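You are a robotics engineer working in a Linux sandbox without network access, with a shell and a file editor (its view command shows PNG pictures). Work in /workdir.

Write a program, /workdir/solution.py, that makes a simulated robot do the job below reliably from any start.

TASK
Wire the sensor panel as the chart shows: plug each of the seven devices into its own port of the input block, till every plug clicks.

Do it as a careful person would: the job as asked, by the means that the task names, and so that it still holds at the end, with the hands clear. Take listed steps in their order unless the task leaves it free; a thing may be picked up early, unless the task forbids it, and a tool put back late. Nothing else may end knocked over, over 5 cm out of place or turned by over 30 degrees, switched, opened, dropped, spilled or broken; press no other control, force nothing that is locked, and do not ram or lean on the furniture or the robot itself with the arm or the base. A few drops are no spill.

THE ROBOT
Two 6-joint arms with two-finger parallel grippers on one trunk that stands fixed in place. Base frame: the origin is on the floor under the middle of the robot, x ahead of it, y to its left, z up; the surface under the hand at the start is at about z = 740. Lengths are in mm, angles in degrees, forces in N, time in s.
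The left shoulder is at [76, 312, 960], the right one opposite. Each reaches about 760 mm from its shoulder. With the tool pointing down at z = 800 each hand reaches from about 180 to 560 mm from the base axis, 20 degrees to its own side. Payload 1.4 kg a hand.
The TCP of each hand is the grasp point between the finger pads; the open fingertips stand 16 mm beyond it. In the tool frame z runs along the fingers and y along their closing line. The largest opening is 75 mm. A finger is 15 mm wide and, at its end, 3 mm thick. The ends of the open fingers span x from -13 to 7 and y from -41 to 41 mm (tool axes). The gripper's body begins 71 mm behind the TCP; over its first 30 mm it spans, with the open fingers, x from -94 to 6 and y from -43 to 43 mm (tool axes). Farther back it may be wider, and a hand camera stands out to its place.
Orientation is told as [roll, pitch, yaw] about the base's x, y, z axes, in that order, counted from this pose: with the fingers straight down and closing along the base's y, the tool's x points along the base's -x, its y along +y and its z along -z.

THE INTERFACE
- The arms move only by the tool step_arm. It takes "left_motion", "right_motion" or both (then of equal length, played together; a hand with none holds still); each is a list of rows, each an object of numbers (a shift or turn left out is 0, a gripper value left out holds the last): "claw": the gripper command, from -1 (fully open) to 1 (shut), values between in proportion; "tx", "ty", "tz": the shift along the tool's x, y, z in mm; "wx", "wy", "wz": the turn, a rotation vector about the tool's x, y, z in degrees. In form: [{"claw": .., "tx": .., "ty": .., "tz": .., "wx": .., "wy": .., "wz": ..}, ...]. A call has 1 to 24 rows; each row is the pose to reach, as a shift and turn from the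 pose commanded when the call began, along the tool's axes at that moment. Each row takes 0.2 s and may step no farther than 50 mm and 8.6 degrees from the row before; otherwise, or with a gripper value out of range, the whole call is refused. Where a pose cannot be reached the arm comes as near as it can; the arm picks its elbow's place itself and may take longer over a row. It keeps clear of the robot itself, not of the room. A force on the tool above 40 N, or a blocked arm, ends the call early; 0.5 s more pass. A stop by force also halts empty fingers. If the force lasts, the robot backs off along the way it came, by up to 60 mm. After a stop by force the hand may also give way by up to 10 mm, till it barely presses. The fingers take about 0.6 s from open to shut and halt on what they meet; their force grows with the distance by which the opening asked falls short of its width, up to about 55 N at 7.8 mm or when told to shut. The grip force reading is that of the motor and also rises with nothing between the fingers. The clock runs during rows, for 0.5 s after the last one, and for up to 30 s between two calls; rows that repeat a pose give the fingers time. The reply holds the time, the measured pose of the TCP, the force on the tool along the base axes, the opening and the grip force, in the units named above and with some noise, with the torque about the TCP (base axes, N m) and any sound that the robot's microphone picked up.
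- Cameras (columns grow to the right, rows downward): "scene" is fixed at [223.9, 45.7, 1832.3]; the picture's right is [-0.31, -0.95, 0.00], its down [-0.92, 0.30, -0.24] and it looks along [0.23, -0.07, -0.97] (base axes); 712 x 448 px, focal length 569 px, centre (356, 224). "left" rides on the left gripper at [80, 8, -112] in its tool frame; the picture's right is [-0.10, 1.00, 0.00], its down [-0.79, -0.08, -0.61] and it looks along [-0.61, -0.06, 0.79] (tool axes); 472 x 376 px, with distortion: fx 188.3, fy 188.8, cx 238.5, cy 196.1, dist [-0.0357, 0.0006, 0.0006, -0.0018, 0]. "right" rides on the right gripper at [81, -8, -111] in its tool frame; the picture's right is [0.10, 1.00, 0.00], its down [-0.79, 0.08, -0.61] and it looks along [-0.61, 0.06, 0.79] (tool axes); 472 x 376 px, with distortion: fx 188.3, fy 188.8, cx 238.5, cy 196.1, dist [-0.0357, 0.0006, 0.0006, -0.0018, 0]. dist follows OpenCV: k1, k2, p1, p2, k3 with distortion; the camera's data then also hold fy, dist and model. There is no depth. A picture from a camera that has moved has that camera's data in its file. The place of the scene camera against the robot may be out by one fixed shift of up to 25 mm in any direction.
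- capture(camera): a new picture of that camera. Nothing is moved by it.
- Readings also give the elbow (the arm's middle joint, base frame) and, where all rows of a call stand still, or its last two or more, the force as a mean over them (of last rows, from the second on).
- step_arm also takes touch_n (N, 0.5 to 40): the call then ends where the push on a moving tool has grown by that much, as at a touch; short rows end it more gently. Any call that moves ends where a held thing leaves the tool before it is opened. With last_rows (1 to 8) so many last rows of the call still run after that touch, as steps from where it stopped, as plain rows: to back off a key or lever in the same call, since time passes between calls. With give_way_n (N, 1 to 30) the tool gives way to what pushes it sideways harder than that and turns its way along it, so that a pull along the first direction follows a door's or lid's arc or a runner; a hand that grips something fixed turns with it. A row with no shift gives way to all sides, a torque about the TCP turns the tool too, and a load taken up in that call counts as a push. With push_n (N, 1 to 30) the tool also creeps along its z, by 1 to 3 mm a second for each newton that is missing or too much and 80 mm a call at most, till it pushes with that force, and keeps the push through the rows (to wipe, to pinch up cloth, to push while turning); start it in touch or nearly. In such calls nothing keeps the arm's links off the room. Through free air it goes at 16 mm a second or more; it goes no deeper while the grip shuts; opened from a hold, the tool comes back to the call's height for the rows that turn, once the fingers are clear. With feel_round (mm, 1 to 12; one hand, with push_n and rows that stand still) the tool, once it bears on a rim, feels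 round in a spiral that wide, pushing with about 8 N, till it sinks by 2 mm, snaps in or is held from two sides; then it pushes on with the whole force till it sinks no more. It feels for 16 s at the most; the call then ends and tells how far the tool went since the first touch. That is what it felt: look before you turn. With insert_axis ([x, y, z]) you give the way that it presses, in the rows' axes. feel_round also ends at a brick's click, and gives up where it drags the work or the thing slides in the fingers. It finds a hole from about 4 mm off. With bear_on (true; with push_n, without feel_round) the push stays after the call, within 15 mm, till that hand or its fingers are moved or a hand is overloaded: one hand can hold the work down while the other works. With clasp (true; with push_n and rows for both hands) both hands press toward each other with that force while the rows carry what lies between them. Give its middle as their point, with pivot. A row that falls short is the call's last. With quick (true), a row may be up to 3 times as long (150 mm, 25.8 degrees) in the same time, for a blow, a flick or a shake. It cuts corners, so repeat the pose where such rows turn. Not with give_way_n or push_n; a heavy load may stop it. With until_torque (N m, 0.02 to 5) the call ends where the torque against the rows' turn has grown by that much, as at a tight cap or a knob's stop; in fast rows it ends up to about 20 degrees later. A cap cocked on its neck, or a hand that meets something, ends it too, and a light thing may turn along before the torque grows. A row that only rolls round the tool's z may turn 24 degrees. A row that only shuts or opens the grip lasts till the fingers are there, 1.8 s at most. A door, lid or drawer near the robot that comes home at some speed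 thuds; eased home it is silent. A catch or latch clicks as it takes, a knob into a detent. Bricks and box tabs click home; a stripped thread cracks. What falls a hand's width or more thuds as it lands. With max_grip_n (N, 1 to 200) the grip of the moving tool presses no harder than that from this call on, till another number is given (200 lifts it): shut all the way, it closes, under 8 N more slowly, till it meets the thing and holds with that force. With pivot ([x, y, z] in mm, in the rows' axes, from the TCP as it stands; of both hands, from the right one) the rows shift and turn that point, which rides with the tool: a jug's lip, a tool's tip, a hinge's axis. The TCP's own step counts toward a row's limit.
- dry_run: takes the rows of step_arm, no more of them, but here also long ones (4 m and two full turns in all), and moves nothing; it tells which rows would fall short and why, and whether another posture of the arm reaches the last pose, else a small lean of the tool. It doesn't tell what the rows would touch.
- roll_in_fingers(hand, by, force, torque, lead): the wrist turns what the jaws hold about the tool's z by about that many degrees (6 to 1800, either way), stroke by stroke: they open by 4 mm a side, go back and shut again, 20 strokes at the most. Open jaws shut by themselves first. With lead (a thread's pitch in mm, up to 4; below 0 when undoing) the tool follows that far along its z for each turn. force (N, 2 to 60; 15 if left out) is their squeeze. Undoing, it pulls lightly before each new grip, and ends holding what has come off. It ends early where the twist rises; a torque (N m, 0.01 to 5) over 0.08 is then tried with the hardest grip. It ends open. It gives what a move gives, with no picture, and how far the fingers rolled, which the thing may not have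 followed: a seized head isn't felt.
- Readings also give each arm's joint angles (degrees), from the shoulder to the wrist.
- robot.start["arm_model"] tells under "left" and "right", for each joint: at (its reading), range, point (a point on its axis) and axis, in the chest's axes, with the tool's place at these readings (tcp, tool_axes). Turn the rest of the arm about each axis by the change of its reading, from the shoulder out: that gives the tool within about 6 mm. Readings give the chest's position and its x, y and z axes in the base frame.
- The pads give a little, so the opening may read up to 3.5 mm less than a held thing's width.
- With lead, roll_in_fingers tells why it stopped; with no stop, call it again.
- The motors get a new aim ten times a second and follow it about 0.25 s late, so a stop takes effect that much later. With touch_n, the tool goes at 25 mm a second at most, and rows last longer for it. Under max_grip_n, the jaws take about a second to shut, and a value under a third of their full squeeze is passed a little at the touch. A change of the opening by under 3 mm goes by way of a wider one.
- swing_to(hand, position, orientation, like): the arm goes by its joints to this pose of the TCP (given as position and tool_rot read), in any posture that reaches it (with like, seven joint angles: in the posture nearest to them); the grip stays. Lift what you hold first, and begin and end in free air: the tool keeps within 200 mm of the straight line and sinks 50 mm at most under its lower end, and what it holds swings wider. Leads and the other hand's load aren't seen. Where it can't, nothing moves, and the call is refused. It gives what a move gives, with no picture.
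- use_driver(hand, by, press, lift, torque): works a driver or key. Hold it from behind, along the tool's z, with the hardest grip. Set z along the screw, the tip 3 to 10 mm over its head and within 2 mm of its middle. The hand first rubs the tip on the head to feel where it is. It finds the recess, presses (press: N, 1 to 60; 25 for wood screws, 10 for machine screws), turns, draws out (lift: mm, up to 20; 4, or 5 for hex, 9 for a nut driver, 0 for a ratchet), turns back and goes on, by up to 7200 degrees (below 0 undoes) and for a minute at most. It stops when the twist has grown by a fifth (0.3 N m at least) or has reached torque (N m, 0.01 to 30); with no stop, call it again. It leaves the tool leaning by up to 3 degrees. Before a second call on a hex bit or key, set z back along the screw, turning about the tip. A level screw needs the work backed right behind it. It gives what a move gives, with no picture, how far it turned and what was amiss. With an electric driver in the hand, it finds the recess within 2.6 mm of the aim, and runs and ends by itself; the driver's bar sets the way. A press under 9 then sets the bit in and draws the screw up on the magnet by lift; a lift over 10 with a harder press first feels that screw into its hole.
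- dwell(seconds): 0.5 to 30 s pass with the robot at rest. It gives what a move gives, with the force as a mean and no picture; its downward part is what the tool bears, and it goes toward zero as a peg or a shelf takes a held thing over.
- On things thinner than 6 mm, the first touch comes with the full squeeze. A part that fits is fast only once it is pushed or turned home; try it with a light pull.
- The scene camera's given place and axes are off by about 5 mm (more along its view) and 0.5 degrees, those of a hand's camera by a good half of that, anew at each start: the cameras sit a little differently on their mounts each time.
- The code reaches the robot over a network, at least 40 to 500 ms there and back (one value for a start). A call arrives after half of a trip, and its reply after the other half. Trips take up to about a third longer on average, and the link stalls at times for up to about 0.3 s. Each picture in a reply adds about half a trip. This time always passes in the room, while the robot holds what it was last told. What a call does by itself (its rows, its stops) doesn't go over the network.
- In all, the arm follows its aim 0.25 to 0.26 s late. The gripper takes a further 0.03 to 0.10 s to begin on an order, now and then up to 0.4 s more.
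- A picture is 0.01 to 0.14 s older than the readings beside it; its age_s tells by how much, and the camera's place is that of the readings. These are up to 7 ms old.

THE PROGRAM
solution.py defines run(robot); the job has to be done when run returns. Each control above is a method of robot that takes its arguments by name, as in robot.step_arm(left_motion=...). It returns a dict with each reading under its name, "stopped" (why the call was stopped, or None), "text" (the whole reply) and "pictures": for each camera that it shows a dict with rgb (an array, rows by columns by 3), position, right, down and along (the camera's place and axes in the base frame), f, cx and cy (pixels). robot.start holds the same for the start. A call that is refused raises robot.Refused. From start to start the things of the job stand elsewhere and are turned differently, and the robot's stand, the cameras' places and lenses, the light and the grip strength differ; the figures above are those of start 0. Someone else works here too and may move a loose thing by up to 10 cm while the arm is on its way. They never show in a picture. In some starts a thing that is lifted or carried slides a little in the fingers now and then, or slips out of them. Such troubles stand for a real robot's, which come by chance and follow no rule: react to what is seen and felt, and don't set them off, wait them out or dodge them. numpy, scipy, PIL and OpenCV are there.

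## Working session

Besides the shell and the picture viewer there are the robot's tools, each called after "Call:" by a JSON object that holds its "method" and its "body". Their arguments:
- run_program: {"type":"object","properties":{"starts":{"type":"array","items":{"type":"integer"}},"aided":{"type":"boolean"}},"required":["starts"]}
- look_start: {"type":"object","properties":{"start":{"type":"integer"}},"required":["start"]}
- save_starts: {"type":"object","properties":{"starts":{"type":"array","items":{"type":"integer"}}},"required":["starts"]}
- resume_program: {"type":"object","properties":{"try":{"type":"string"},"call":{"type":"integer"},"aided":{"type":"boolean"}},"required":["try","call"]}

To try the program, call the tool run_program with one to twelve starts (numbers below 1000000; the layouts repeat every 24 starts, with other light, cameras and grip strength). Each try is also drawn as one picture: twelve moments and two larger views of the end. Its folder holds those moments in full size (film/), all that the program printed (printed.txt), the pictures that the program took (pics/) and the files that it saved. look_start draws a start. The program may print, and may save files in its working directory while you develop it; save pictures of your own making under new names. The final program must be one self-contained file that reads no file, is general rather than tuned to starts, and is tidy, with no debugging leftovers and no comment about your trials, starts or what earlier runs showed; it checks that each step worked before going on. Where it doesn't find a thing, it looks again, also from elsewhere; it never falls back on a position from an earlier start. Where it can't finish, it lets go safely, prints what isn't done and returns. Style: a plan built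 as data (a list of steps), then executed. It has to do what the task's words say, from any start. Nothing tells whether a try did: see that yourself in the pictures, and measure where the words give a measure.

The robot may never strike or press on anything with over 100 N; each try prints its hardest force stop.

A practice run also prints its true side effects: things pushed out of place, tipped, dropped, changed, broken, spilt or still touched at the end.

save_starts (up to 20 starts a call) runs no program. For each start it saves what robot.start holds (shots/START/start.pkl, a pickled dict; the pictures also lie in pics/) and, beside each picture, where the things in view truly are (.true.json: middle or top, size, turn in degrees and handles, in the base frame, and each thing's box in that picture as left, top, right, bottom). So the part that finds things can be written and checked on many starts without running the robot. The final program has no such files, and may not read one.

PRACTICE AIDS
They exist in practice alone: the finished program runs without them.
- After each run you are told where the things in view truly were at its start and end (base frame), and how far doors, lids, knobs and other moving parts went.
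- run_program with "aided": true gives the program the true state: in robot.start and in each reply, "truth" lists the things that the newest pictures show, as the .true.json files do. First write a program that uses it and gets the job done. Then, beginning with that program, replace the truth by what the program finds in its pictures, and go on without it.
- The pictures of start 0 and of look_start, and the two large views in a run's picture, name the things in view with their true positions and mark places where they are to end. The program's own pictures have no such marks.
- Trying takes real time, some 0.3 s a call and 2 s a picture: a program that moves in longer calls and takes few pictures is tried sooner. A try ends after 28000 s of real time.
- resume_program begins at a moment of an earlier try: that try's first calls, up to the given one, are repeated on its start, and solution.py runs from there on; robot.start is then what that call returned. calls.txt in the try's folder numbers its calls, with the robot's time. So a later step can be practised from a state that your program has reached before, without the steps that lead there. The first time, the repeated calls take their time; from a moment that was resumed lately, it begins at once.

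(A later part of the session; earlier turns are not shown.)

Call:
{"method": "run_program", "body": {"starts": [83,84,85,86,87,88,89,91,92,93,94,100], "aided": false}}

```text
start 83: the program ran to its end; ended at 1385 s after 691 calls; force stops 0; side effects: none; picture: runs/038_start83/film.png
truly, at the start (base frame, mm): green lead middle [604.0, 364.0, 743.0]; green plug middle [630.0, 271.0, 748.0], turned 5.0 degrees; green plug middle [588.0, 269.0, 748.0], turned 5.0 degrees; yellow lead middle [525.0, 294.0, 743.0]; yellow plug middle [515.0, 198.0, 748.0], turned -17.0 degrees; yellow plug middle [475.0, 212.0, 748.0], turned -17.0 degrees; yellow lead middle [407.0, 327.0, 743.0]; yellow plug middle [428.0, 233.0, 748.0], turned 2.0 degrees; yellow plug middle [386.0, 233.0, 748.0], turned 2.0 degrees; yellow lead middle [296.0, 271.0, 743.0]; yellow plug middle [339.0, 184.0, 748.0], turned 16.0 degrees; yellow plug middle [298.0, 174.0, 748.0], turned 16.0 degrees; black lead middle [576.0, -399.0, 743.0]; black plug middle [616.0, -312.0, 748.0], turned -10.0 degrees; black plug middle [575.0, -303.0, 748.0], turned -10.0 degrees; yellow lead middle [491.0, -357.0, 743.0]
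truly, at the end (base frame, mm): green lead middle [591.0, 43.0, 848.0]; green plug middle [547.0, 6.0, 792.0], turned -144.0 degrees; green plug middle [547.0, 112.0, 792.0], turned 126.0 degrees; yellow lead middle [440.0, 60.0, 860.0]; yellow plug middle [403.0, 113.0, 792.0], turned -6.0 degrees; yellow plug middle [403.0, 6.0, 792.0], turned -43.0 degrees; yellow lead middle [506.0, 44.0, 842.0]; yellow plug middle [499.0, 113.0, 792.0], turned 140.0 degrees; yellow plug middle [451.0, 6.0, 792.0], turned 125.0 degrees; yellow lead middle [435.0, 41.0, 828.0]; yellow plug middle [498.0, 6.0, 792.0], turned 10.0 degrees; yellow plug middle [450.0, 113.0, 792.0], turned -171.0 degrees; black lead middle [584.0, -87.0, 846.0]; black plug middle [547.0, -143.0, 792.0], turned 40.0 degrees; black plug middle [546.0, -36.0, 792.0], turned 124.0 degrees; yellow lead middle [498.0, -86.0, 810.0]
NETWORK to port NET: the plug has moved in the fingers.
BIN A to port 3: the grip is not fit for a socket.
BIN C to port 5: the plug is not in the fingers.
BIN C to port 5: the grip is not fit for a socket.
All fourteen plugs have clicked.

start 84: the program ran to its end; ended at 1409 s after 648 calls; force stops 0; side effects: none; picture: runs/038_start84/film.png
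truly, at the start (base frame, mm): green lead middle [583.0, 303.0, 743.0]; green plug middle [599.0, 208.0, 748.0], turned -1.0 degrees; green plug middle [557.0, 210.0, 748.0], turned -1.0 degrees; yellow lead middle [449.0, 359.0, 743.0]; yellow plug middle [515.0, 288.0, 748.0], turned 32.0 degrees; yellow plug middle [479.0, 267.0, 748.0], turned 32.0 degrees; yellow lead middle [366.0, 225.0, 752.0]; yellow plug middle [352.0, 129.0, 748.0], turned -19.0 degrees; yellow plug middle [317.0, 148.0, 748.0], turned -25.0 degrees; yellow lead middle [380.0, 317.0, 743.0]; yellow plug middle [394.0, 221.0, 748.0], turned -2.0 degrees; yellow plug middle [352.0, 224.0, 748.0], turned -2.0 degrees; black lead middle [666.0, -361.0, 743.0]; black plug middle [632.0, -271.0, 748.0], turned 36.0 degrees; black plug middle [597.0, -294.0, 748.0], turned 36.0 degrees; yellow lead middle [482.0, -359.0, 743.0]
truly, at the end (base frame, mm): green lead middle [548.0, 80.0, 819.0]; green plug middle [548.0, 6.0, 792.0], turned 9.0 degrees; green plug middle [547.0, 113.0, 792.0], turned 171.0 degrees; yellow lead middle [437.0, 59.0, 847.0]; yellow plug middle [403.0, 113.0, 792.0], turned -168.0 degrees; yellow plug middle [402.0, 7.0, 792.0], turned 128.0 degrees; yellow lead middle [502.0, 52.0, 848.0]; yellow plug middle [499.0, 113.0, 792.0], turned 148.0 degrees; yellow plug middle [451.0, 6.0, 791.0], turned -168.0 degrees; yellow lead middle [439.0, 39.0, 827.0]; yellow plug middle [498.0, 6.0, 792.0], turned -39.0 degrees; yellow plug middle [451.0, 113.0, 792.0], turned -176.0 degrees; black lead middle [547.0, -111.0, 809.0]; black plug middle [548.0, -37.0, 792.0], turned -121.0 degrees; black plug middle [546.0, -143.0, 792.0], turned 50.0 degrees; yellow lead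 middle [449.0, -107.0, 813.0]
SUPPLY to port 24 V: the grip is not fit for a socket.
BIN B to port 1: the lead has slipped out of the fingers.
NEST to port 6: the grip is not fit for a socket.
All fourteen plugs have clicked.

start 85: the program ran to its end; ended at 1859 s after 954 calls; force stops 1, the hardest at 40 N; side effects: none; picture: runs/038_start85/film.png
truly, at the start (base frame, mm): green lead middle [606.0, 382.0, 743.0]; green plug middle [632.0, 289.0, 748.0], turned 5.0 degrees; green plug middle [590.0, 287.0, 748.0], turned 5.0 degrees; yellow lead middle [487.0, 424.0, 743.0]; yellow plug middle [517.0, 332.0, 748.0], turned 8.0 degrees; yellow plug middle [475.0, 328.0, 748.0], turned 8.0 degrees; yellow lead middle [336.0, 292.0, 743.0]; yellow plug middle [354.0, 197.0, 748.0], turned 1.0 degrees; yellow plug middle [312.0, 199.0, 748.0], turned 1.0 degrees; yellow lead middle [355.0, 368.0, 744.0]; yellow plug middle [369.0, 272.0, 748.0], turned -1.0 degrees; yellow plug middle [327.0, 276.0, 748.0], turned -7.0 degrees; black lead middle [637.0, -302.0, 743.0]; black plug middle [666.0, -210.0, 748.0], turned -3.0 degrees; black plug middle [624.0, -206.0, 748.0], turned -3.0 degrees; yellow lead middle [491.0, -297.0, 743.0]
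truly, at the end (base frame, mm): green lead middle [549.0, 129.0, 809.0]; green plug middle [548.0, 56.0, 792.0], turned -35.0 degrees; green plug middle [547.0, 163.0, 792.0], turned -172.0 degrees; yellow lead middle [439.0, 107.0, 848.0]; yellow plug middle [403.0, 163.0, 792.0], turned -169.0 degrees; yellow plug middle [404.0, 56.0, 792.0], turned 142.0 degrees; yellow lead middle [452.0, 85.0, 825.0]; yellow plug middle [498.0, 56.0, 792.0], turned -62.0 degrees; yellow plug middle [451.0, 163.0, 792.0], turned -155.0 degrees; yellow lead middle [505.0, 105.0, 841.0]; yellow plug middle [499.0, 163.0, 792.0], turned 149.0 degrees; yellow plug middle [452.0, 57.0, 792.0], turned 63.0 degrees; black lead middle [493.0, -44.0, 840.0]; black plug middle [546.0, -93.0, 792.0], turned -137.0 degrees; black plug middle [547.0, 15.0, 792.0], turned -118.0 degrees; yellow lead middle [475.0, -26.0, 839.0]
BIN B to port 1: the plug does not go in.
BIN A to port 3: the plug has moved in the fingers.
SUPPLY to port 24 V: no plug can be taken.
SUPPLY to port 24 V: no plug can be taken.
SUPPLY to port 24 V: the lead has slipped out of the fingers.
SUPPLY to port 24 V: the plug has moved in the fingers.
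SUPPLY to port 24 V: the plug has moved in the fingers.
SUPPLY to port 24 V: the plug is not where it was.
All fourteen plugs have clicked.

start 86: the program ran to its end; ended at 2326 s after 1123 calls; force stops 0; side effects: none; picture: runs/038_start86/film.png
truly, at the start (base frame, mm): green lead middle [611.0, 292.0, 743.0]; green plug middle [631.0, 198.0, 748.0], turned 1.0 degrees; green plug middle [589.0, 199.0, 748.0], turned 1.0 degrees; yellow lead middle [488.0, 345.0, 743.0]; yellow plug middle [513.0, 251.0, 748.0], turned 4.0 degrees; yellow plug middle [471.0, 250.0, 748.0], turned 4.0 degrees; yellow lead middle [361.0, 233.0, 743.0]; yellow plug middle [336.0, 146.0, 748.0], turned -15.0 degrees; yellow plug middle [296.0, 158.0, 748.0], turned -15.0 degrees; yellow lead middle [277.0, 337.0, 743.0]; yellow plug middle [331.0, 257.0, 748.0], turned 23.0 degrees; yellow plug middle [291.0, 242.0, 748.0], turned 23.0 degrees; black lead middle [682.0, -349.0, 743.0]; black plug middle [679.0, -253.0, 748.0], turned 16.0 degrees; black plug middle [638.0, -263.0, 748.0], turned 16.0 degrees; yellow lead middle [491.0, -357.0, 743.0]
truly, at the end (base frame, mm): green lead middle [540.0, 77.0, 800.0]; green plug middle [547.0, 6.0, 792.0], turned 55.0 degrees; green plug middle [547.0, 113.0, 792.0], turned -165.0 degrees; yellow lead middle [516.0, 28.0, 788.0]; yellow plug middle [499.0, 6.0, 792.0], turned 152.0 degrees; yellow plug middle [607.0, 58.0, 749.0], turned -114.0 degrees; yellow lead middle [490.0, 21.0, 816.0]; yellow plug middle [451.0, 113.0, 792.0], turned -167.0 degrees; yellow plug middle [517.0, 16.0, 779.0], turned 53.0 degrees; yellow lead middle [517.0, 51.0, 822.0]; yellow plug middle [499.0,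 113.0, 792.0], turned 133.0 degrees; yellow plug middle [452.0, 6.0, 792.0], turned 131.0 degrees; black lead middle [585.0, -88.0, 845.0]; black plug middle [547.0, -143.0, 792.0], turned 50.0 degrees; black plug middle [547.0, -36.0, 792.0], turned 103.0 degrees; yellow lead middle [473.0, -98.0, 838.0]
NETWORK to port NET: the plug has moved in the fingers.
NETWORK to port NET: the grip is not fit for a socket.
NETWORK to port NET: the plug has moved in the fingers.
NETWORK to port NET: the grip is not fit for a socket.
SUPPLY to port 24 V: the grip is not fit for a socket.
BIN B to port 1: the plug does not go in.
BIN B to port 1: the plug has not clicked, and has not come back with the hand.
BIN B to port 1: the grip is not fit for a socket.
BIN C to port 5: no plug can be taken.
BIN C to port 5: a finger stands on something.
BIN C to port 5: no plug can be taken.
BIN C to port 5: no plug can be taken.
BIN C to port 5: no plug can be taken.
BIN C to port 5: the plug is not where it was.
BIN C to port 5: the plug is not where it was.
BIN C to port 5: the plug is not where it was.
BIN C to port 5: the plug is not where it was.
BIN C to port 5: the plug is not in the fingers.
BIN C to port 5: the plug is not where it was.
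BIN C to port 5: the plug is not where it was.
BIN C to port 5: the plug is not where it was.
BIN C to port 5: the plug is out of reach.
BIN C to port 5: the plug is not where it was.
BIN C to port 5: no plug can be taken.
Not done: BIN C to port 5

start 87: the program ran to its end; ended at 1190 s after 670 calls; force stops 0; side effects: none; picture: runs/038_start87/film.png
truly, at the start (base frame, mm): green lead middle [616.0, 338.0, 743.0]; green plug middle [603.0, 243.0, 748.0], turned -18.0 degrees; green plug middle [564.0, 257.0, 748.0], turned -18.0 degrees; yellow lead middle [491.0, 327.0, 743.0]; yellow plug middle [512.0, 233.0, 748.0], turned 2.0 degrees; yellow plug middle [470.0, 233.0, 748.0], turned 2.0 degrees; yellow lead middle [407.0, 327.0, 743.0]; yellow plug middle [428.0, 233.0, 748.0], turned 2.0 degrees; yellow plug middle [386.0, 233.0, 748.0], turned 2.0 degrees; yellow lead middle [289.0, 353.0, 743.0]; yellow plug middle [328.0, 265.0, 748.0], turned 13.0 degrees; yellow plug middle [287.0, 257.0, 748.0], turned 13.0 degrees; black lead middle [627.0, -303.0, 743.0]; black plug middle [638.0, -207.0, 748.0], turned 8.0 degrees; black plug middle [596.0, -211.0, 748.0], turned 8.0 degrees; yellow lead middle [491.0, -357.0, 743.0]
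truly, at the end (base frame, mm): green lead middle [546.0, 75.0, 809.0]; green plug middle [547.0, 6.0, 792.0], turned -58.0 degrees; green plug middle [548.0, 113.0, 792.0], turned -179.0 degrees; yellow lead middle [443.0, 54.0, 839.0]; yellow plug middle [403.0, 113.0, 792.0], turned -164.0 degrees; yellow plug middle [403.0, 7.0, 792.0], turned 137.0 degrees; yellow lead middle [509.0, 61.0, 826.0]; yellow plug middle [451.0, 113.0, 792.0], turned -170.0 degrees; yellow plug middle [499.0, 6.0, 792.0], turned 129.0 degrees; yellow lead middle [500.0, 65.0, 838.0]; yellow plug middle [499.0, 113.0, 792.0], turned 112.0 degrees; yellow plug middle [451.0, 6.0, 792.0], turned 129.0 degrees; black lead middle [592.0, -82.0, 843.0]; black plug middle [547.0, -36.0, 792.0], turned 146.0 degrees; black plug middle [547.0, -143.0, 792.0], turned 75.0 degrees; yellow lead middle [475.0, -69.0, 843.0]
NETWORK to port NET: a finger stands on something.
NETWORK to port NET: the grip is not fit for a socket.
SUPPLY to port 24 V: the grip is not fit for a socket.
BIN C to port 5: the grip is not fit for a socket.
All fourteen plugs have clicked.

start 88: the program ran to its end; ended at 1463 s after 809 calls; force stops 0; side effects: none; picture: runs/038_start88/film.png
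truly, at the start (base frame, mm): green lead middle [617.0, 403.0, 743.0]; green plug middle [629.0, 307.0, 748.0], turned -3.0 degrees; green plug middle [587.0, 311.0, 748.0], turned -3.0 degrees; yellow lead middle [492.0, 379.0, 743.0]; yellow plug middle [524.0, 288.0, 748.0], turned 9.0 degrees; yellow plug middle [483.0, 283.0, 748.0], turned 9.0 degrees; yellow lead middle [397.0, 358.0, 743.0]; yellow plug middle [429.0, 267.0, 748.0], turned 9.0 degrees; yellow plug middle [388.0, 262.0, 748.0], turned 9.0 degrees; yellow lead middle [295.0, 350.0, 743.0]; yellow plug middle [327.0, 259.0, 748.0], turned 9.0 degrees; yellow plug middle [285.0, 254.0, 748.0], turned 9.0 degrees; black lead middle [582.0, -289.0, 743.0]; black plug middle [595.0, -193.0, 748.0], turned 7.0 degrees; black plug middle [553.0, -197.0, 748.0], turned 7.0 degrees; yellow lead middle [491.0, -307.0, 743.0]
truly, at the end (base frame, mm): green lead middle [556.0, 130.0, 819.0]; green plug middle [548.0, 56.0, 792.0], turned -57.0 degrees; green plug middle [547.0, 163.0, 792.0], turned -171.0 degrees; yellow lead middle [440.0, 107.0, 839.0]; yellow plug middle [402.0, 163.0, 792.0], turned -169.0 degrees; yellow plug middle [403.0, 56.0, 792.0], turned 128.0 degrees; yellow lead middle [510.0, 109.0, 828.0]; yellow plug middle [451.0, 163.0, 792.0], turned -169.0 degrees; yellow plug middle [499.0, 56.0, 792.0], turned 139.0 degrees; yellow lead middle [503.0, 113.0, 838.0]; yellow plug middle [499.0, 163.0, 792.0], turned 131.0 degrees; yellow plug middle [450.0, 57.0, 792.0], turned -164.0 degrees; black lead middle [545.0, -59.0, 810.0]; black plug middle [548.0, 14.0, 792.0], turned -121.0 degrees; black plug middle [547.0, -93.0, 792.0], turned 50.0 degrees; yellow lead middle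 [474.0, -29.0, 841.0]
VACUUM to port 2: the plug has moved in the fingers.
VACUUM to port 2: the plug is not in the fingers.
VACUUM to port 2: the plug does not go in.
VACUUM to port 2: the plug does not go in.
VACUUM to port 2: the plug has moved in the fingers.
All fourteen plugs have clicked.

start 89: the program ran to its end; ended at 1416 s after 774 calls; force stops 0; side effects: none; picture: runs/038_start89/film.png
truly, at the start (base frame, mm): green lead middle [599.0, 439.0, 743.0]; green plug middle [659.0, 363.0, 748.0], turned 27.0 degrees; green plug middle [621.0, 345.0, 748.0], turned 27.0 degrees; yellow lead middle [535.0, 405.0, 743.0]; yellow plug middle [562.0, 312.0, 748.0], turned 5.0 degrees; yellow plug middle [520.0, 310.0, 748.0], turned 5.0 degrees; yellow lead middle [459.0, 418.0, 743.0]; yellow plug middle [443.0, 323.0, 748.0], turned -20.0 degrees; yellow plug middle [404.0, 338.0, 748.0], turned -20.0 degrees; yellow lead middle [303.0, 304.0, 743.0]; yellow plug middle [353.0, 221.0, 748.0], turned 21.0 degrees; yellow plug middle [313.0, 208.0, 748.0], turned 20.0 degrees; black lead middle [607.0, -273.0, 743.0]; black plug middle [652.0, -187.0, 748.0], turned -13.0 degrees; black plug middle [611.0, -177.0, 748.0], turned -13.0 degrees; yellow lead middle [491.0, -257.0, 743.0]
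truly, at the end (base frame, mm): green lead middle [572.0, 147.0, 795.0]; green plug middle [547.0, 106.0, 792.0], turned 28.0 degrees; green plug middle [547.0, 212.0, 792.0], turned -179.0 degrees; yellow lead middle [418.0, 128.0, 819.0]; yellow plug middle [403.0, 213.0, 792.0], turned 145.0 degrees; yellow plug middle [403.0, 106.0, 792.0], turned -169.0 degrees; yellow lead middle [508.0, 174.0, 829.0]; yellow plug middle [499.0, 106.0, 792.0], turned -50.0 degrees; yellow plug middle [451.0, 212.0, 792.0], turned -132.0 degrees; yellow lead middle [478.0, 158.0, 825.0]; yellow plug middle [499.0, 213.0, 792.0], turned 129.0 degrees; yellow plug middle [450.0, 106.0, 792.0], turned 4.0 degrees; black lead middle [555.0, -11.0, 822.0]; black plug middle [547.0, -43.0, 792.0], turned 41.0 degrees; black plug middle [548.0, 64.0, 792.0], turned 171.0 degrees; yellow lead middle [508.0, 5.0, 825.0]
NETWORK to port NET: the lead has slipped out of the fingers.
NETWORK to port NET: the grip is not fit for a socket.
NETWORK to port NET: the lead has slipped out of the fingers.
BIN B to port 1: the plug has moved in the fingers.
BIN B to port 1: the plug has moved in the fingers.
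BIN A to port 3: a finger stands on something.
All fourteen plugs have clicked.

start 91: the program ran to its end; ended at 1249 s after 665 calls; force stops 0; side effects: none; picture: runs/038_start91/film.png
truly, at the start (base frame, mm): green lead middle [615.0, 360.0, 743.0]; green plug middle [642.0, 267.0, 748.0], turned 6.0 degrees; green plug middle [600.0, 265.0, 748.0], turned 6.0 degrees; yellow lead middle [510.0, 299.0, 743.0]; yellow plug middle [545.0, 209.0, 748.0], turned 11.0 degrees; yellow plug middle [504.0, 203.0, 748.0], turned 11.0 degrees; yellow lead middle [395.0, 293.0, 743.0]; yellow plug middle [440.0, 208.0, 748.0], turned 18.0 degrees; yellow plug middle [400.0, 196.0, 748.0], turned 18.0 degrees; yellow lead middle [340.0, 366.0, 743.0]; yellow plug middle [342.0, 269.0, 748.0], turned -9.0 degrees; yellow plug middle [301.0, 278.0, 748.0], turned -10.0 degrees; black lead middle [585.0, -343.0, 743.0]; black plug middle [600.0, -247.0, 748.0], turned 6.0 degrees; black plug middle [558.0, -250.0, 748.0], turned 6.0 degrees; yellow lead middle [496.0, -350.0, 743.0]
truly, at the end (base frame, mm): green lead middle [579.0, 52.0, 810.0]; green plug middle [548.0, 5.0, 792.0], turned -36.0 degrees; green plug middle [547.0, 113.0, 792.0], turned 130.0 degrees; yellow lead middle [442.0, 56.0, 836.0]; yellow plug middle [403.0, 113.0, 792.0], turned -170.0 degrees; yellow plug middle [403.0, 6.0, 792.0], turned 137.0 degrees; yellow lead middle [470.0, 74.0, 824.0]; yellow plug middle [499.0, 113.0, 792.0], turned 137.0 degrees; yellow plug middle [452.0, 6.0, 792.0], turned 80.0 degrees; yellow lead middle [511.0, 65.0, 831.0]; yellow plug middle [451.0, 113.0, 792.0], turned -168.0 degrees; yellow plug middle [499.0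, 6.0, 792.0], turned 132.0 degrees; black lead middle [553.0, -111.0, 811.0]; black plug middle [547.0, -36.0, 792.0], turned -100.0 degrees; black plug middle [547.0, -143.0, 792.0], turned 41.0 degrees; yellow lead middle [475.0, -75.0, 839.0]
NETWORK to port NET: the plug does not go in.
All fourteen plugs have clicked.

start 92: the program ran to its end; ended at 1844 s after 1015 calls; force stops 0; side effects: none; picture: runs/038_start92/film.png
truly, at the start (base frame, mm): green lead middle [616.0, 221.0, 743.0]; green plug middle [635.0, 127.0, 748.0], turned 1.0 degrees; green plug middle [593.0, 128.0, 748.0], turned 1.0 degrees; yellow lead middle [516.0, 308.0, 743.0]; yellow plug middle [527.0, 213.0, 748.0], turned -4.0 degrees; yellow plug middle [485.0, 217.0, 748.0], turned -4.0 degrees; yellow lead middle [298.0, 197.0, 743.0]; yellow plug middle [320.0, 103.0, 748.0], turned 3.0 degrees; yellow plug middle [278.0, 103.0, 748.0], turned 3.0 degrees; yellow lead middle [302.0, 322.0, 743.0]; yellow plug middle [351.0, 239.0, 748.0], turned 20.0 degrees; yellow plug middle [311.0, 226.0, 748.0], turned 18.0 degrees; black lead middle [568.0, -424.0, 743.0]; black plug middle [622.0, -344.0, 748.0], turned -19.0 degrees; black plug middle [583.0, -328.0, 748.0], turned -19.0 degrees; yellow lead middle [484.0, -428.0, 743.0]
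truly, at the end (base frame, mm): green lead middle [533.0, 33.0, 843.0]; green plug middle [547.0, -43.0, 792.0], turned 9.0 degrees; green plug middle [546.0, 63.0, 792.0], turned 178.0 degrees; yellow lead middle [440.0, 5.0, 842.0]; yellow plug middle [403.0, 63.0, 792.0], turned -169.0 degrees; yellow plug middle [403.0, -44.0, 792.0], turned 129.0 degrees; yellow lead middle [493.0, -12.0, 810.0]; yellow plug middle [451.0, 63.0, 792.0], turned -170.0 degrees; yellow plug middle [500.0, -44.0, 792.0], turned 37.0 degrees; yellow lead middle [493.0, 28.0, 846.0]; yellow plug middle [499.0, 62.0, 792.0], turned -45.0 degrees; yellow plug middle [451.0, -44.0, 792.0], turned -76.0 degrees; black lead middle [548.0, -157.0, 809.0]; black plug middle [547.0, -86.0, 792.0], turned -55.0 degrees; black plug middle [547.0, -193.0, 792.0], turned 50.0 degrees; yellow lead middle [444.0, -116.0, 826.0]
BIN B to port 1: a finger stands on something.
BIN B to port 1: a finger stands on something.
BIN B to port 1: a finger stands on something.
BIN B to port 1: the grip is not fit for a socket.
BIN B to port 1: the plug has moved in the fingers.
VACUUM to port 2: the plug does not go in.
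VACUUM to port 2: the plug is not in the fingers.
VACUUM to port 2: the plug has moved in the fingers.
VACUUM to port 2: the plug does not go in.
VACUUM to port 2: a finger stands on something.
BIN A to port 3: the grip is not fit for a socket.
All fourteen plugs have clicked.

start 93: the program ran to its end; ended at 1174 s after 623 calls; force stops 0; side effects: none; picture: runs/038_start93/film.png
truly, at the start (base frame, mm): green lead middle [593.0, 353.0, 743.0]; green plug middle [616.0, 260.0, 748.0], turned 4.0 degrees; green plug middle [574.0, 258.0, 748.0], turned 4.0 degrees; yellow lead middle [514.0, 355.0, 743.0]; yellow plug middle [525.0, 259.0, 748.0], turned -4.0 degrees; yellow plug middle [483.0, 264.0, 748.0], turned -4.0 degrees; yellow lead middle [376.0, 315.0, 743.0]; yellow plug middle [431.0, 236.0, 748.0], turned 24.0 degrees; yellow plug middle [392.0, 220.0, 748.0], turned 24.0 degrees; yellow lead middle [302.0, 353.0, 743.0]; yellow plug middle [327.0, 260.0, 748.0], turned 5.0 degrees; yellow plug middle [286.0, 258.0, 748.0], turned 5.0 degrees; black lead middle [596.0, -388.0, 743.0]; black plug middle [624.0, -296.0, 748.0], turned -2.0 degrees; black plug middle [582.0, -293.0, 748.0], turned -2.0 degrees; yellow lead middle [491.0, -357.0, 743.0]
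truly, at the end (base frame, mm): green lead middle [569.0, 74.0, 830.0]; green plug middle [548.0, 5.0, 792.0], turned -57.0 degrees; green plug middle [547.0, 113.0, 792.0], turned -172.0 degrees; yellow lead middle [506.0, 41.0, 842.0]; yellow plug middle [499.0, 113.0, 792.0], turned 137.0 degrees; yellow plug middle [451.0, 6.0, 792.0], turned 127.0 degrees; yellow lead middle [441.0, 55.0, 837.0]; yellow plug middle [403.0, 113.0, 792.0], turned -169.0 degrees; yellow plug middle [403.0, 6.0, 792.0], turned 140.0 degrees; yellow lead middle [445.0, 34.0, 825.0]; yellow plug middle [451.0, 113.0, 792.0], turned -171.0 degrees; yellow plug middle [498.0, 6.0, 792.0], turned 151.0 degrees; black lead middle [554.0, -110.0, 811.0]; black plug middle [548.0, -36.0, 792.0], turned -54.0 degrees; black plug middle [547.0, -143.0, 792.0], turned 41.0 degrees; yellow lead middle [474.0, -96.0, 847.0]
NETWORK to port NET: a finger stands on something.
NETWORK to port NET: the grip is not fit for a socket.
All fourteen plugs have clicked.

start 94: the program ran to its end; ended at 1546 s after 775 calls; force stops 0; side effects: none; picture: runs/038_start94/film.png
truly, at the start (base frame, mm): green lead middle [565.0, 341.0, 743.0]; green plug middle [609.0, 255.0, 748.0], turned 17.0 degrees; green plug middle [569.0, 244.0, 748.0], turned 17.0 degrees; yellow lead middle [495.0, 325.0, 743.0]; yellow plug middle [516.0, 231.0, 748.0], turned 2.0 degrees; yellow plug middle [474.0, 231.0, 748.0], turned 2.0 degrees; yellow lead middle [339.0, 242.0, 743.0]; yellow plug middle [358.0, 147.0, 748.0], turned 1.0 degrees; yellow plug middle [316.0, 148.0, 748.0], turned 1.0 degrees; yellow lead middle [383.0, 318.0, 744.0]; yellow plug middle [393.0, 223.0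, 748.0], turned -5.0 degrees; yellow plug middle [351.0, 227.0, 749.0], turned -9.0 degrees; black lead middle [663.0, -369.0, 743.0]; black plug middle [644.0, -274.0, 748.0], turned 26.0 degrees; black plug middle [606.0, -291.0, 748.0], turned 26.0 degrees; yellow lead middle [481.0, -374.0, 743.0]
truly, at the end (base frame, mm): green lead middle [585.0, 54.0, 832.0]; green plug middle [547.0, 113.0, 792.0], turned -178.0 degrees; green plug middle [547.0, 6.0, 792.0], turned 122.0 degrees; yellow lead middle [441.0, 54.0, 838.0]; yellow plug middle [402.0, 113.0, 792.0], turned -170.0 degrees; yellow plug middle [403.0, 6.0, 791.0], turned 128.0 degrees; yellow lead middle [458.0, 42.0, 816.0]; yellow plug middle [498.0, 6.0, 792.0], turned -4.0 degrees; yellow plug middle [451.0, 113.0, 792.0], turned -167.0 degrees; yellow lead middle [482.0, 48.0, 804.0]; yellow plug middle [451.0, 6.0, 792.0], turned 150.0 degrees; yellow plug middle [499.0, 113.0, 792.0], turned 136.0 degrees; black lead middle [576.0, -90.0, 807.0]; black plug middle [547.0, -36.0, 792.0], turned -124.0 degrees; black plug middle [547.0, -143.0, 792.0], turned 64.0 degrees; yellow lead middle [458.0, -113.0, 827.0]
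SUPPLY to port 24 V: the grip is not fit for a socket.
BIN A to port 3: the plug does not go in.
BIN A to port 3: the plug does not go in.
All fourteen plugs have clicked.

start 100: the program ran to its end; ended at 1310 s after 659 calls; force stops 0; side effects: none; picture: runs/038_start100/film.png
truly, at the start (base frame, mm): green lead middle [522.0, 220.0, 743.0]; green plug middle [575.0, 139.0, 748.0], turned 23.0 degrees; green plug middle [535.0, 124.0, 748.0], turned 23.0 degrees; yellow lead middle [450.0, 239.0, 743.0]; yellow plug middle [477.0, 147.0, 748.0], turned 6.0 degrees; yellow plug middle [435.0, 144.0, 748.0], turned 6.0 degrees; yellow lead middle [360.0, 206.0, 743.0]; yellow plug middle [380.0, 111.0, 748.0], turned 1.0 degrees; yellow plug middle [338.0, 112.0, 748.0], turned 1.0 degrees; yellow lead middle [253.0, 223.0, 743.0]; yellow plug middle [271.0, 128.0, 748.0], turned 0.0 degrees; yellow plug middle [229.0, 129.0, 748.0], turned 0.0 degrees; black lead middle [575.0, -422.0, 743.0]; black plug middle [550.0, -329.0, 748.0], turned 30.0 degrees; black plug middle [513.0, -348.0, 748.0], turned 30.0 degrees; yellow lead middle [441.0, -457.0, 743.0]
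truly, at the end (base frame, mm): green lead middle [536.0, -44.0, 839.0]; green plug middle [497.0, 13.0, 792.0], turned 176.0 degrees; green plug middle [497.0, -94.0, 792.0], turned 143.0 degrees; yellow lead middle [457.0, -56.0, 844.0]; yellow plug middle [449.0, 13.0, 792.0], turned 131.0 degrees; yellow plug middle [402.0, -94.0, 792.0], turned 129.0 degrees; yellow lead middle [388.0, -52.0, 833.0]; yellow plug middle [352.0, 13.0, 792.0], turned 170.0 degrees; yellow plug middle [353.0, -94.0, 792.0], turned 103.0 degrees; yellow lead middle [457.0, -42.0, 818.0]; yellow plug middle [401.0, 13.0, 792.0], turned -170.0 degrees; yellow plug middle [449.0, -94.0, 791.0], turned 128.0 degrees; black lead middle [531.0, -181.0, 817.0]; black plug middle [498.0, -136.0, 792.0], turned -66.0 degrees; black plug middle [496.0, -243.0, 792.0], turned 43.0 degrees; yellow lead middle [399.0, -185.0, 828.0]
BIN A to port 3: the grip is not fit for a socket.
NEST to port 6: the plug has moved in the fingers.
NEST to port 6: the grip is not fit for a socket.
All fourteen plugs have clicked.
```

View /workdir/runs/038_start86/film.png

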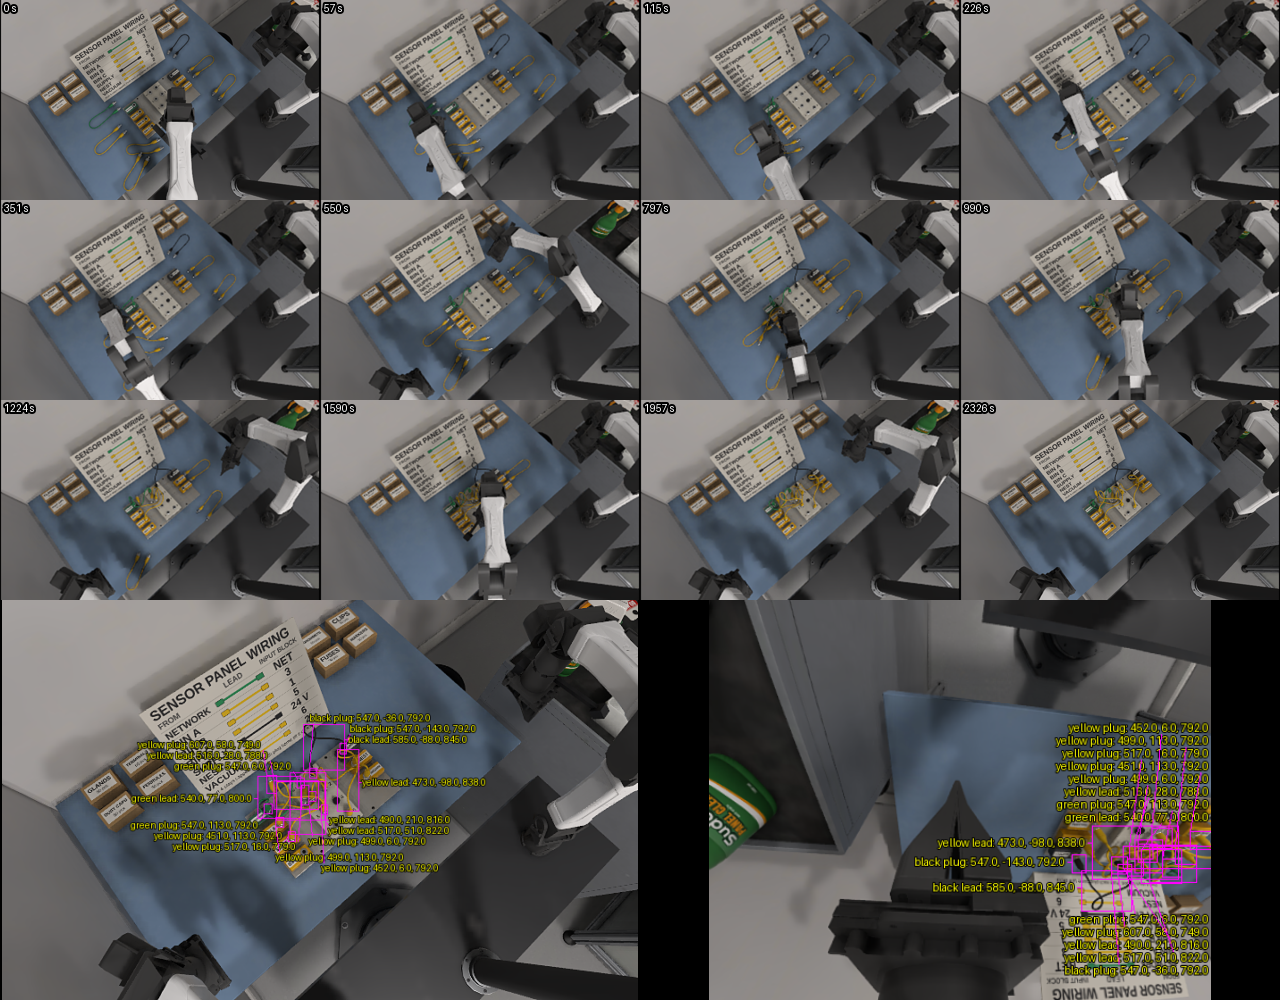

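```bash
cd /workdir; ls runs/038_start86 runs/038_start86/film; ls runs/038_start86/pics | wc -l; ls runs/038_start86/pics | head; head -20 runs/038_start86/calls.txt | cut -c1-300; grep -c . runs/038_start86/calls.txt; ls dev
```

```text
runs/038_start86:
calls.txt
film
film.png
pics
printed.txt
solution.py

runs/038_start86/film:
00_0s.png
01_57s.png
02_115s.png
03_226s.png
04_351s.png
05_550s.png
06_797s.png
07_990s.png
08_1224s.png
09_1590s.png
10_1957s.png
11_2326s.png
760
000_left.json
000_left.png
000_right.json
000_right.png
000_scene.json
000_scene.png
007_left.json
007_left.png
008_left.json
008_left.png
1 0.9 s swing_to
2 3.1 s step_arm
3 4.1 s swing_to
4 6.1 s step_arm
5 8.7 s step_arm
6 9.0 s capture
7 9.5 s capture
8 12.1 s step_arm
9 12.3 s capture
10 16.3 s step_arm
11 16.6 s capture
12 19.2 s step_arm
13 19.4 s capture
14 23.1 s step_arm
15 25.8 s step_arm
16 26.1 s capture
17 26.9 s capture
18 29.8 s step_arm
19 30.1 s capture
20 34.4 s step_arm
1123
arm.py
base.py
cage.py
cam0.py
crop.py
data.py
devtools.py
exp1.py
exp2.py
exp3.py
exp4.py
exp5.py
exp6.py
exp7.py
exp8.py
f.sh
held.py
kin.py
lay.py
lib.py
new.py
ov.py
pair.py
plan.py
prof.py
sheet.py
show.py
sum.py
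t3.py
top.py
tr.sh
tru.py
tru2.py
vis.py
x1.py
x2.py
x3.py
x4.py
x5.py
x6.py
x7.py
x8.py
x9.py
xr.sh
y0.py
y1.py
zoom.py
```

```bash
cd /workdir && cat dev/sheet.py; cat dev/devtools.py; awk '$2>640 && $2<1080' runs/038_start86/calls.txt | awk '{printf "%s:%s:%s ", $1,int($2),substr($4,1,3)}'; cat runs/038_start86/pics/008_left.json
```

```text
import sys, cv2, numpy as np
# usage: sheet.py out scale cols files...
out,scale,cols=sys.argv[1],float(sys.argv[2]),int(sys.argv[3])
ims=[]
for f in sys.argv[4:]:
    im=cv2.imread(f); im=cv2.resize(im,None,fx=scale,fy=scale,interpolation=cv2.INTER_CUBIC if scale>1 else cv2.INTER_AREA)
    cv2.putText(im,f.split('/')[-1][:-4],(5,18),0,0.55,(0,0,255),2); ims.append(im)
h=max(i.shape[0] for i in ims); w=max(i.shape[1] for i in ims)
rows=(len(ims)+cols-1)//cols
M=np.zeros((rows*h,cols*w,3),np.uint8)
for k,i in enumerate(ims): M[(k//cols)*h:(k//cols)*h+i.shape[0],(k%cols)*w:(k%cols)*w+i.shape[1]]=i
cv2.imwrite(out,M)


import pickle as _pickle, time as _time, traceback as _traceback
np.set_printoptions(precision=1, suppress=True, linewidth=250, legacy='1.25')
_DEV = {'calls': 0, 't': 0, 'trace': None}


def note(*a):
    if _DEV['trace'] is None:
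        _DEV['trace'] = open('trace.txt', 'w')
    text = ' '.join(np.array2string(x, precision=2 if np.abs(x).max() <= 1 else 1) if isinstance(x, np.ndarray) else str(x) for x in a).replace('array', '')
    print(f"#{_DEV['calls']} t{_DEV['t']:.0f} c{_time.process_time():.0f}", text, file=_DEV['trace'], flush=True)


def _why():
    import sys
    return sys.exc_info()[1]


def _dump(item):
    with open('views.pkl', 'ab') as f:
        _pickle.dump(item, f)


def keep(arm, view):
    view.call = _DEV['calls']
    _dump(('view', dict(call=view.call, side=arm.side, rgb=view.rgb.astype(np.uint8), T=view.T, focus=view.focus, centre=view.centre, dist=view.distortion,
                        state={k: v for k, v in vars(arm).items() if k not in ('robot', 'chain', 'sightings')}, gap=arm.gap, mount=arm.mount, locked=view.locked, level=view.table_level, base=arm.base, told=view.told, q=arm.q)))


def keep_scene(job, arm):
    b = job.bench
    _dump(('scene', dict(call=_DEV['calls'], side=arm.side, views=[v.call for v in job.views], plugs=[(p.colour, p.tip, p.axis, p.score) for p in b.loose[arm.sign]],
                         cables=[p.cable for p in b.loose[arm.sign]], plugged=list(b.plugged), arches=dict(b.arches), top=b.top, bare=b.seen_bare,
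                         arm={k: v for k, v in vars(arm).items() if k not in ('robot', 'chain')}, chain=vars(arm.chain))))


CALL_LIMIT = 1000


class _Enough(Exception):
    pass


class _Spy:
    def __init__(self, robot):
        self._robot, self.start, self.Refused = robot, robot.start, robot.Refused

    def __getattr__(self, name):
        def call(**kw):
            if _DEV['calls'] > CALL_LIMIT:
                raise _Enough()
            r = getattr(self._robot, name)(**kw)
            _DEV['calls'] += 1
            _DEV['last'] = r
            _DEV['t'] = r.get('t', _DEV['t'])
            if name == 'capture' and 'heard' in r['text']:
                note('  call capture', [l for l in r['text'].split('\n') if 'heard' in l])
            if name != 'capture':
                side = 'left' if 'left_motion' in kw or kw.get('hand') == 'left' else 'right'
                extra = [l for l in r['text'].split('\n') if not l.startswith(('left_', 'right_', 'chest', 't:', 'left joints', 'right joints', 'stops so far'))]
                options = {k: v for k, v in kw.items() if 'motion' not in k and k not in ('insert_axis', 'like', 'position', 'orientation')}
                if extra or options:
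                    note('  call', name, side, 'F', r[side + '_ft_force'], 'gap', r[side + '_finger_gap'], options or '', [e[:150] for e in extra])
            return r
        return call


_run = run


def run(robot):
    try:
        _run(_Spy(robot))
    except _Enough:
        note('CALL LIMIT')
        print('call limit')
    except Exception:
        note(_traceback.format_exc())
        raise


def restore(robot, run, call):
    """Job state as it was at about this call of an earlier run."""
    import glob
    f, scenes, views = open(glob.glob(f'/workdir/runs/{run}/views.pkl')[0], 'rb'), [], []
    while True:
        try:
            kind, d = _pickle.load(f)
        except Exception:
            break
        if d['call'] <= call and kind != 'move':
            (scenes if kind == 'scene' else views).append(d)
    job = Job.__new__(Job)
    job.arms, job.bench, job.views, job.held = {}, Bench(), [], None
    for sc in scenes:
        arm = Arm.__new__(Arm)
        vars(arm).update(sc['arm'])
        arm.chain = Chain.__new__(Chain)
        vars(arm.chain).update(sc['chain'])
        for v in views:
            if v['side'] == arm.side and 'state' in v:
                vars(arm).update(v['state'])
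        arm.robot, arm.aim, arm.aim_is_sure, arm.heard = robot, None, False, set()
        arm.take(robot.start)
        job.arms[arm.side] = arm
        b = job.bench
        b.plugged, b.arches, b.seen_bare = list(sc['plugged']), dict(sc['arches']), sc['bare']
        b.loose[arm.sign] = [Plug(*p, c) for p, c in zip(sc['plugs'], sc['cables'])]
    job.bench.note_table([])
    job.bench.arrange()
    _DEV['calls'] = call
    return job


def true_plug(arm, near):
    """The true plug nearest to this point of the panel frame."""
    near = placed(inv(arm.base), near)
    plugs = [t for t in _DEV['last'].get('truth', []) if t['name'].endswith('plug')]
    if not plugs:
        return None
    t = min(plugs, key=lambda t: np.linalg.norm(near - t['centre']))
    return t['centre'], 'tilt', t['tilt'], 'yaw', t['yaw'], t['foot_top_z']


cv2.setNumThreads(1)


def truth(name, arm, held, picture=False):
    if 'truth' not in arm.robot.start:
        return
    if picture:
        keep_quiet = arm.robot.capture(camera=arm.side)
    mine = moved(held, arm.tool())
    near = placed(inv(arm.base), mine.at(26.5))
    plugs = [t for t in _DEV['last'].get('truth', []) if t['name'].endswith('plug')]
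    if plugs:
        t = min(plugs, key=lambda t: np.linalg.norm(near - t['centre']))
        note('TRUTH', repr((name, arm.side, mine.at(26.5).round(1).tolist(), mine.axis.round(3).tolist(), arm.tool()[:3, 1].round(3).tolist(), t['centre'], t['tilt'], t['yaw'], t['foot_top_z'])))


def watch(name, job, arm):
    if 'truth' not in arm.robot.start or job.bench.plugged and job.bench.plugged[-1] in DEVICES:
        return
    r = arm.robot.capture(camera='scene')
    now = [(*placed(arm.base, t['centre']).round().astype(int).tolist(), int(t['yaw']), int(t['tilt'])) for t in r['truth'] if t['name'].endswith('plug')]
    old = _DEV.get('plugs', [])
    note('WATCH', name, [p for p in now if not old or min(np.linalg.norm(np.subtract(p[:3], o[:3])) for o in old) > 6])
    _DEV['plugs'] = now
309:640:ste 310:642:ste 311:645:ste 312:647:ste 313:647:cap 314:651:ste 315:651:cap 316:654:ste 317:654:cap 318:660:ste 319:663:ste 320:663:cap 321:666:ste 322:667:cap 323:673:ste 324:674:cap 325:675:ste 326:676:cap 327:678:ste 328:678:cap 329:680:ste 330:681:ste 331:681:cap 332:688:ste 333:691:ste 334:691:cap 335:693:ste 336:693:cap 337:695:ste 338:700:ste 339:702:ste 340:702:cap 341:706:ste 342:706:cap 343:708:ste 344:708:cap 345:710:ste 346:716:ste 347:716:cap 348:718:ste 349:721:ste 350:722:ste 351:724:ste 352:726:ste 353:730:ste 354:733:ste 355:733:cap 356:737:ste 357:737:cap 358:740:ste 359:740:cap 360:746:ste 361:749:ste 362:749:cap 363:756:ste 364:756:cap 365:758:ste 366:758:cap 367:759:ste 368:761:ste 369:762:cap 370:763:ste 371:765:ste 372:765:cap 373:770:ste 374:774:ste 375:778:ste 376:779:cap 377:780:ste 378:780:cap 379:782:ste 380:784:ste 381:789:ste 382:790:ste 383:790:cap 384:792:ste 385:796:ste 386:796:cap 387:798:ste 388:801:ste 389:802:ste 390:804:ste 391:805:ste 392:808:ste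 393:810:ste 394:810:cap 395:814:ste 396:814:cap 397:820:ste 398:822:ste 399:823:cap 400:825:ste 401:825:cap 402:830:ste 403:830:cap 404:835:ste 405:835:cap 406:837:ste 407:837:cap 408:839:ste 409:840:cap 410:841:ste 411:843:ste 412:843:cap 413:850:ste 414:854:ste 415:855:cap 416:856:ste 417:857:cap 418:858:ste 419:859:ste 420:861:ste 421:866:ste 422:868:ste 423:868:cap 424:869:ste 425:875:ste 426:875:cap 427:877:ste 428:877:cap 429:879:ste 430:882:ste 431:886:ste 432:889:ste 433:890:ste 434:892:ste 435:898:ste 436:899:ste 437:900:cap 438:902:ste 439:902:cap 440:904:ste 441:906:ste 442:911:ste 443:913:ste 444:918:ste 445:921:ste 446:923:ste 447:925:ste 448:927:ste 449:928:swi 450:930:ste 451:936:ste 452:940:ste 453:942:ste 454:943:ste 455:945:ste 456:948:ste 457:949:ste 458:950:cap 459:954:ste 460:954:cap 461:956:ste 462:957:cap 463:963:ste 464:965:ste 465:965:cap 466:969:ste 467:969:cap 468:974:ste 469:974:cap 470:976:ste 471:976:cap 472:978:ste 473:979:ste 474:980:cap 475:981:ste 476:983:ste 477:983:cap 478:990:ste 479:992:ste 480:993:cap 481:994:ste 482:994:cap 483:996:ste 484:1001:ste 485:1001:cap 486:1002:swi 487:1005:ste 488:1005:cap 489:1008:ste 490:1010:ste 491:1012:ste 492:1014:ste 493:1014:cap 494:1015:ste 495:1017:ste 496:1022:ste 497:1024:ste 498:1024:cap 499:1026:ste 500:1028:ste 501:1030:ste 502:1030:cap 503:1031:ste 504:1033:ste 505:1034:ste 506:1040:ste 507:1043:ste 508:1043:cap 509:1045:ste 510:1047:ste 511:1049:ste 512:1049:cap 513:1051:ste 514:1052:ste 515:1053:ste 516:1059:ste 517:1060:ste 518:1060:cap 519:1062:ste 520:1064:ste 521:1066:ste 522:1068:ste 523:1070:ste 524:1072:ste 525:1073:ste 526:1075:ste 527:1076:cap 528:1079:ste {"position": [365.1, 95.5, 1055.3], "right": [-0.6278, 0.7784, -0.0015], "down": [0.6587, 0.5323, 0.5319], "along": [0.4148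, 0.3329, -0.8468], "f": 188.3, "cx": 238.5, "cy": 196.1, "fy": 188.8, "dist": [-0.0357, 0.0006, 0.0006, -0.0018, 0], "model": "radial", "age_s": 0.022}
```

```bash
cd /workdir && P=runs/038_start86/pics; python3 dev/sheet.py tmp/a.png 0.9 4 $(for n in 416 424 427 429 438 440 459 461 463 466 468 470; do echo $P/${n}_left.png; done)
```

```text
[ WARN:0@0.007] global loadsave.cpp:275 findDecoder imread_('runs/038_start86/pics/416_left.png'): can't open/read file: check file path/integrity
Traceback (most recent call last):
  File "/workdir/dev/sheet.py", line 6, in <module>
    im=cv2.imread(f); im=cv2.resize(im,None,fx=scale,fy=scale,interpolation=cv2.INTER_CUBIC if scale>1 else cv2.INTER_AREA)
                         ~~~~~~~~~~^^^^^^^^^^^^^^^^^^^^^^^^^^^^^^^^^^^^^^^^^^^^^^^^^^^^^^^^^^^^^^^^^^^^^^^^^^^^^^^^^^^^^^^^
cv2.error: OpenCV(4.12.0) /io/opencv/modules/imgproc/src/resize.cpp:4208: error: (-215:Assertion failed) !ssize.empty() in function 'resize'
```

View /workdir/tmp/a.png

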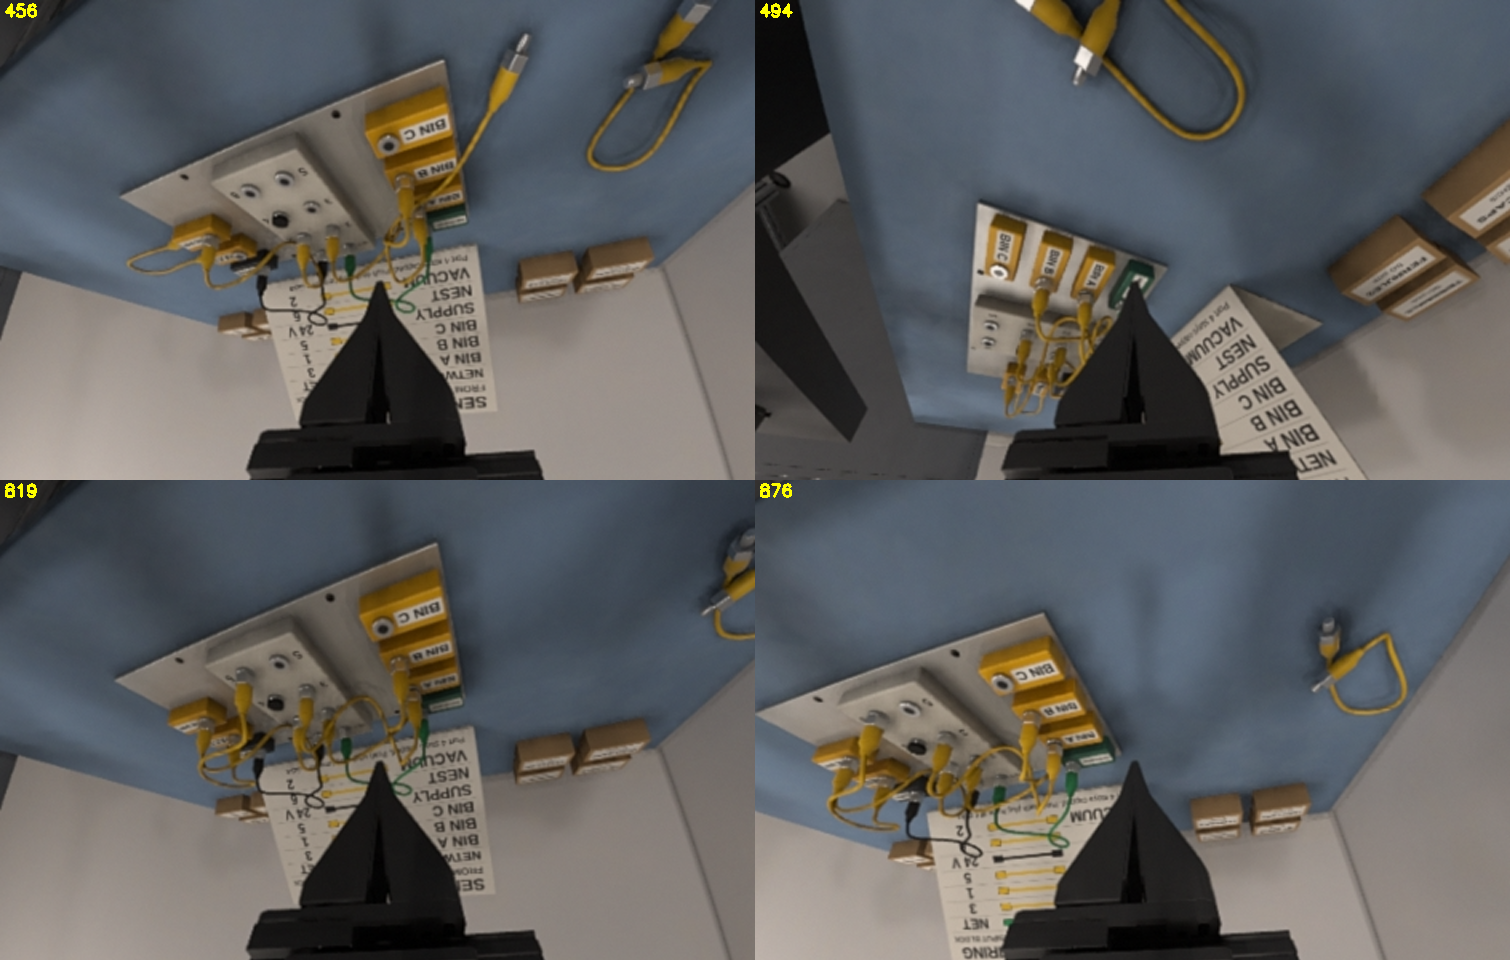

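```bash
cd /workdir && P=runs/038_start86/pics; ls $P/*.png | xargs -n1 basename | awk -F_ '$1>380 && $1<560{printf "%s ", $0}' | sed 's/.png//g; s/_left/L/g; s/_right/R/g'; echo; grep capture runs/038_start86/calls.txt | awk '$1>380 && $1<560{printf "%s ", $1}'
```

```text
382R 386R 388R 390R 393R 402L 404L 406L 409L 412L 414L 417L 420L 424L 426L 431L 435L 443L 445L 448L 450L 452L 454L 456L 459L 462L 465L 467L 473L 476L 478L 488L 490L 510L 512L 514L 517L 519L 521L 523L 526L 529L 533L 535L 538L 541L 546L 551L 555L 
383 386 394 396 399 401 403 405 407 409 412 415 417 423 426 428 437 439 458 460 462 465 467 469 471 474 477 480 482 485 488 493 498 502 508 512 518 527 529 532 534 536 538 540 542 545 553 555 557 
```

```bash
cd /workdir && cat > dev/caps.py <<'EOF'
import sys,glob,cv2,numpy as np,os
def caps(run):
    calls=[int(l.split()[0]) for l in open(f'/workdir/runs/{run}/calls.txt') if 'capture' in l]
    pics=sorted([p for p in glob.glob(f'/workdir/runs/{run}/pics/*.png') if not os.path.basename(p).startswith('000')],key=lambda p:int(os.path.basename(p).split('_')[0]))
    return dict(zip(calls,pics)),len(calls),len(pics)
if __name__=='__main__':
    m,a,b=caps(sys.argv[1]); print(a,b)
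    scale,cols=float(sys.argv[2]),int(sys.argv[3]); ims=[]
    want=[]
    for s in sys.argv[4:]:
        if '-' in s: lo,hi=map(int,s.split('-')); want+=[c for c in m if lo<=c<=hi]
        else: want.append(int(s))
    for c in want:
        im=cv2.resize(cv2.imread(m[c]),None,fx=scale,fy=scale,interpolation=cv2.INTER_CUBIC if scale>1 else cv2.INTER_AREA)
        cv2.putText(im,str(c),(5,18),0,0.6,(0,255,255),2); ims.append(im)
    while len(ims)%cols: ims.append(ims[0]*0)
    cv2.imwrite('/workdir/tmp/a.png',np.vstack([np.hstack(ims[i:i+cols]) for i in range(0,len(ims),cols)]))
EOF
python3 dev/caps.py 038_start86 0.85 4 415-482
```

```text
377 377
```

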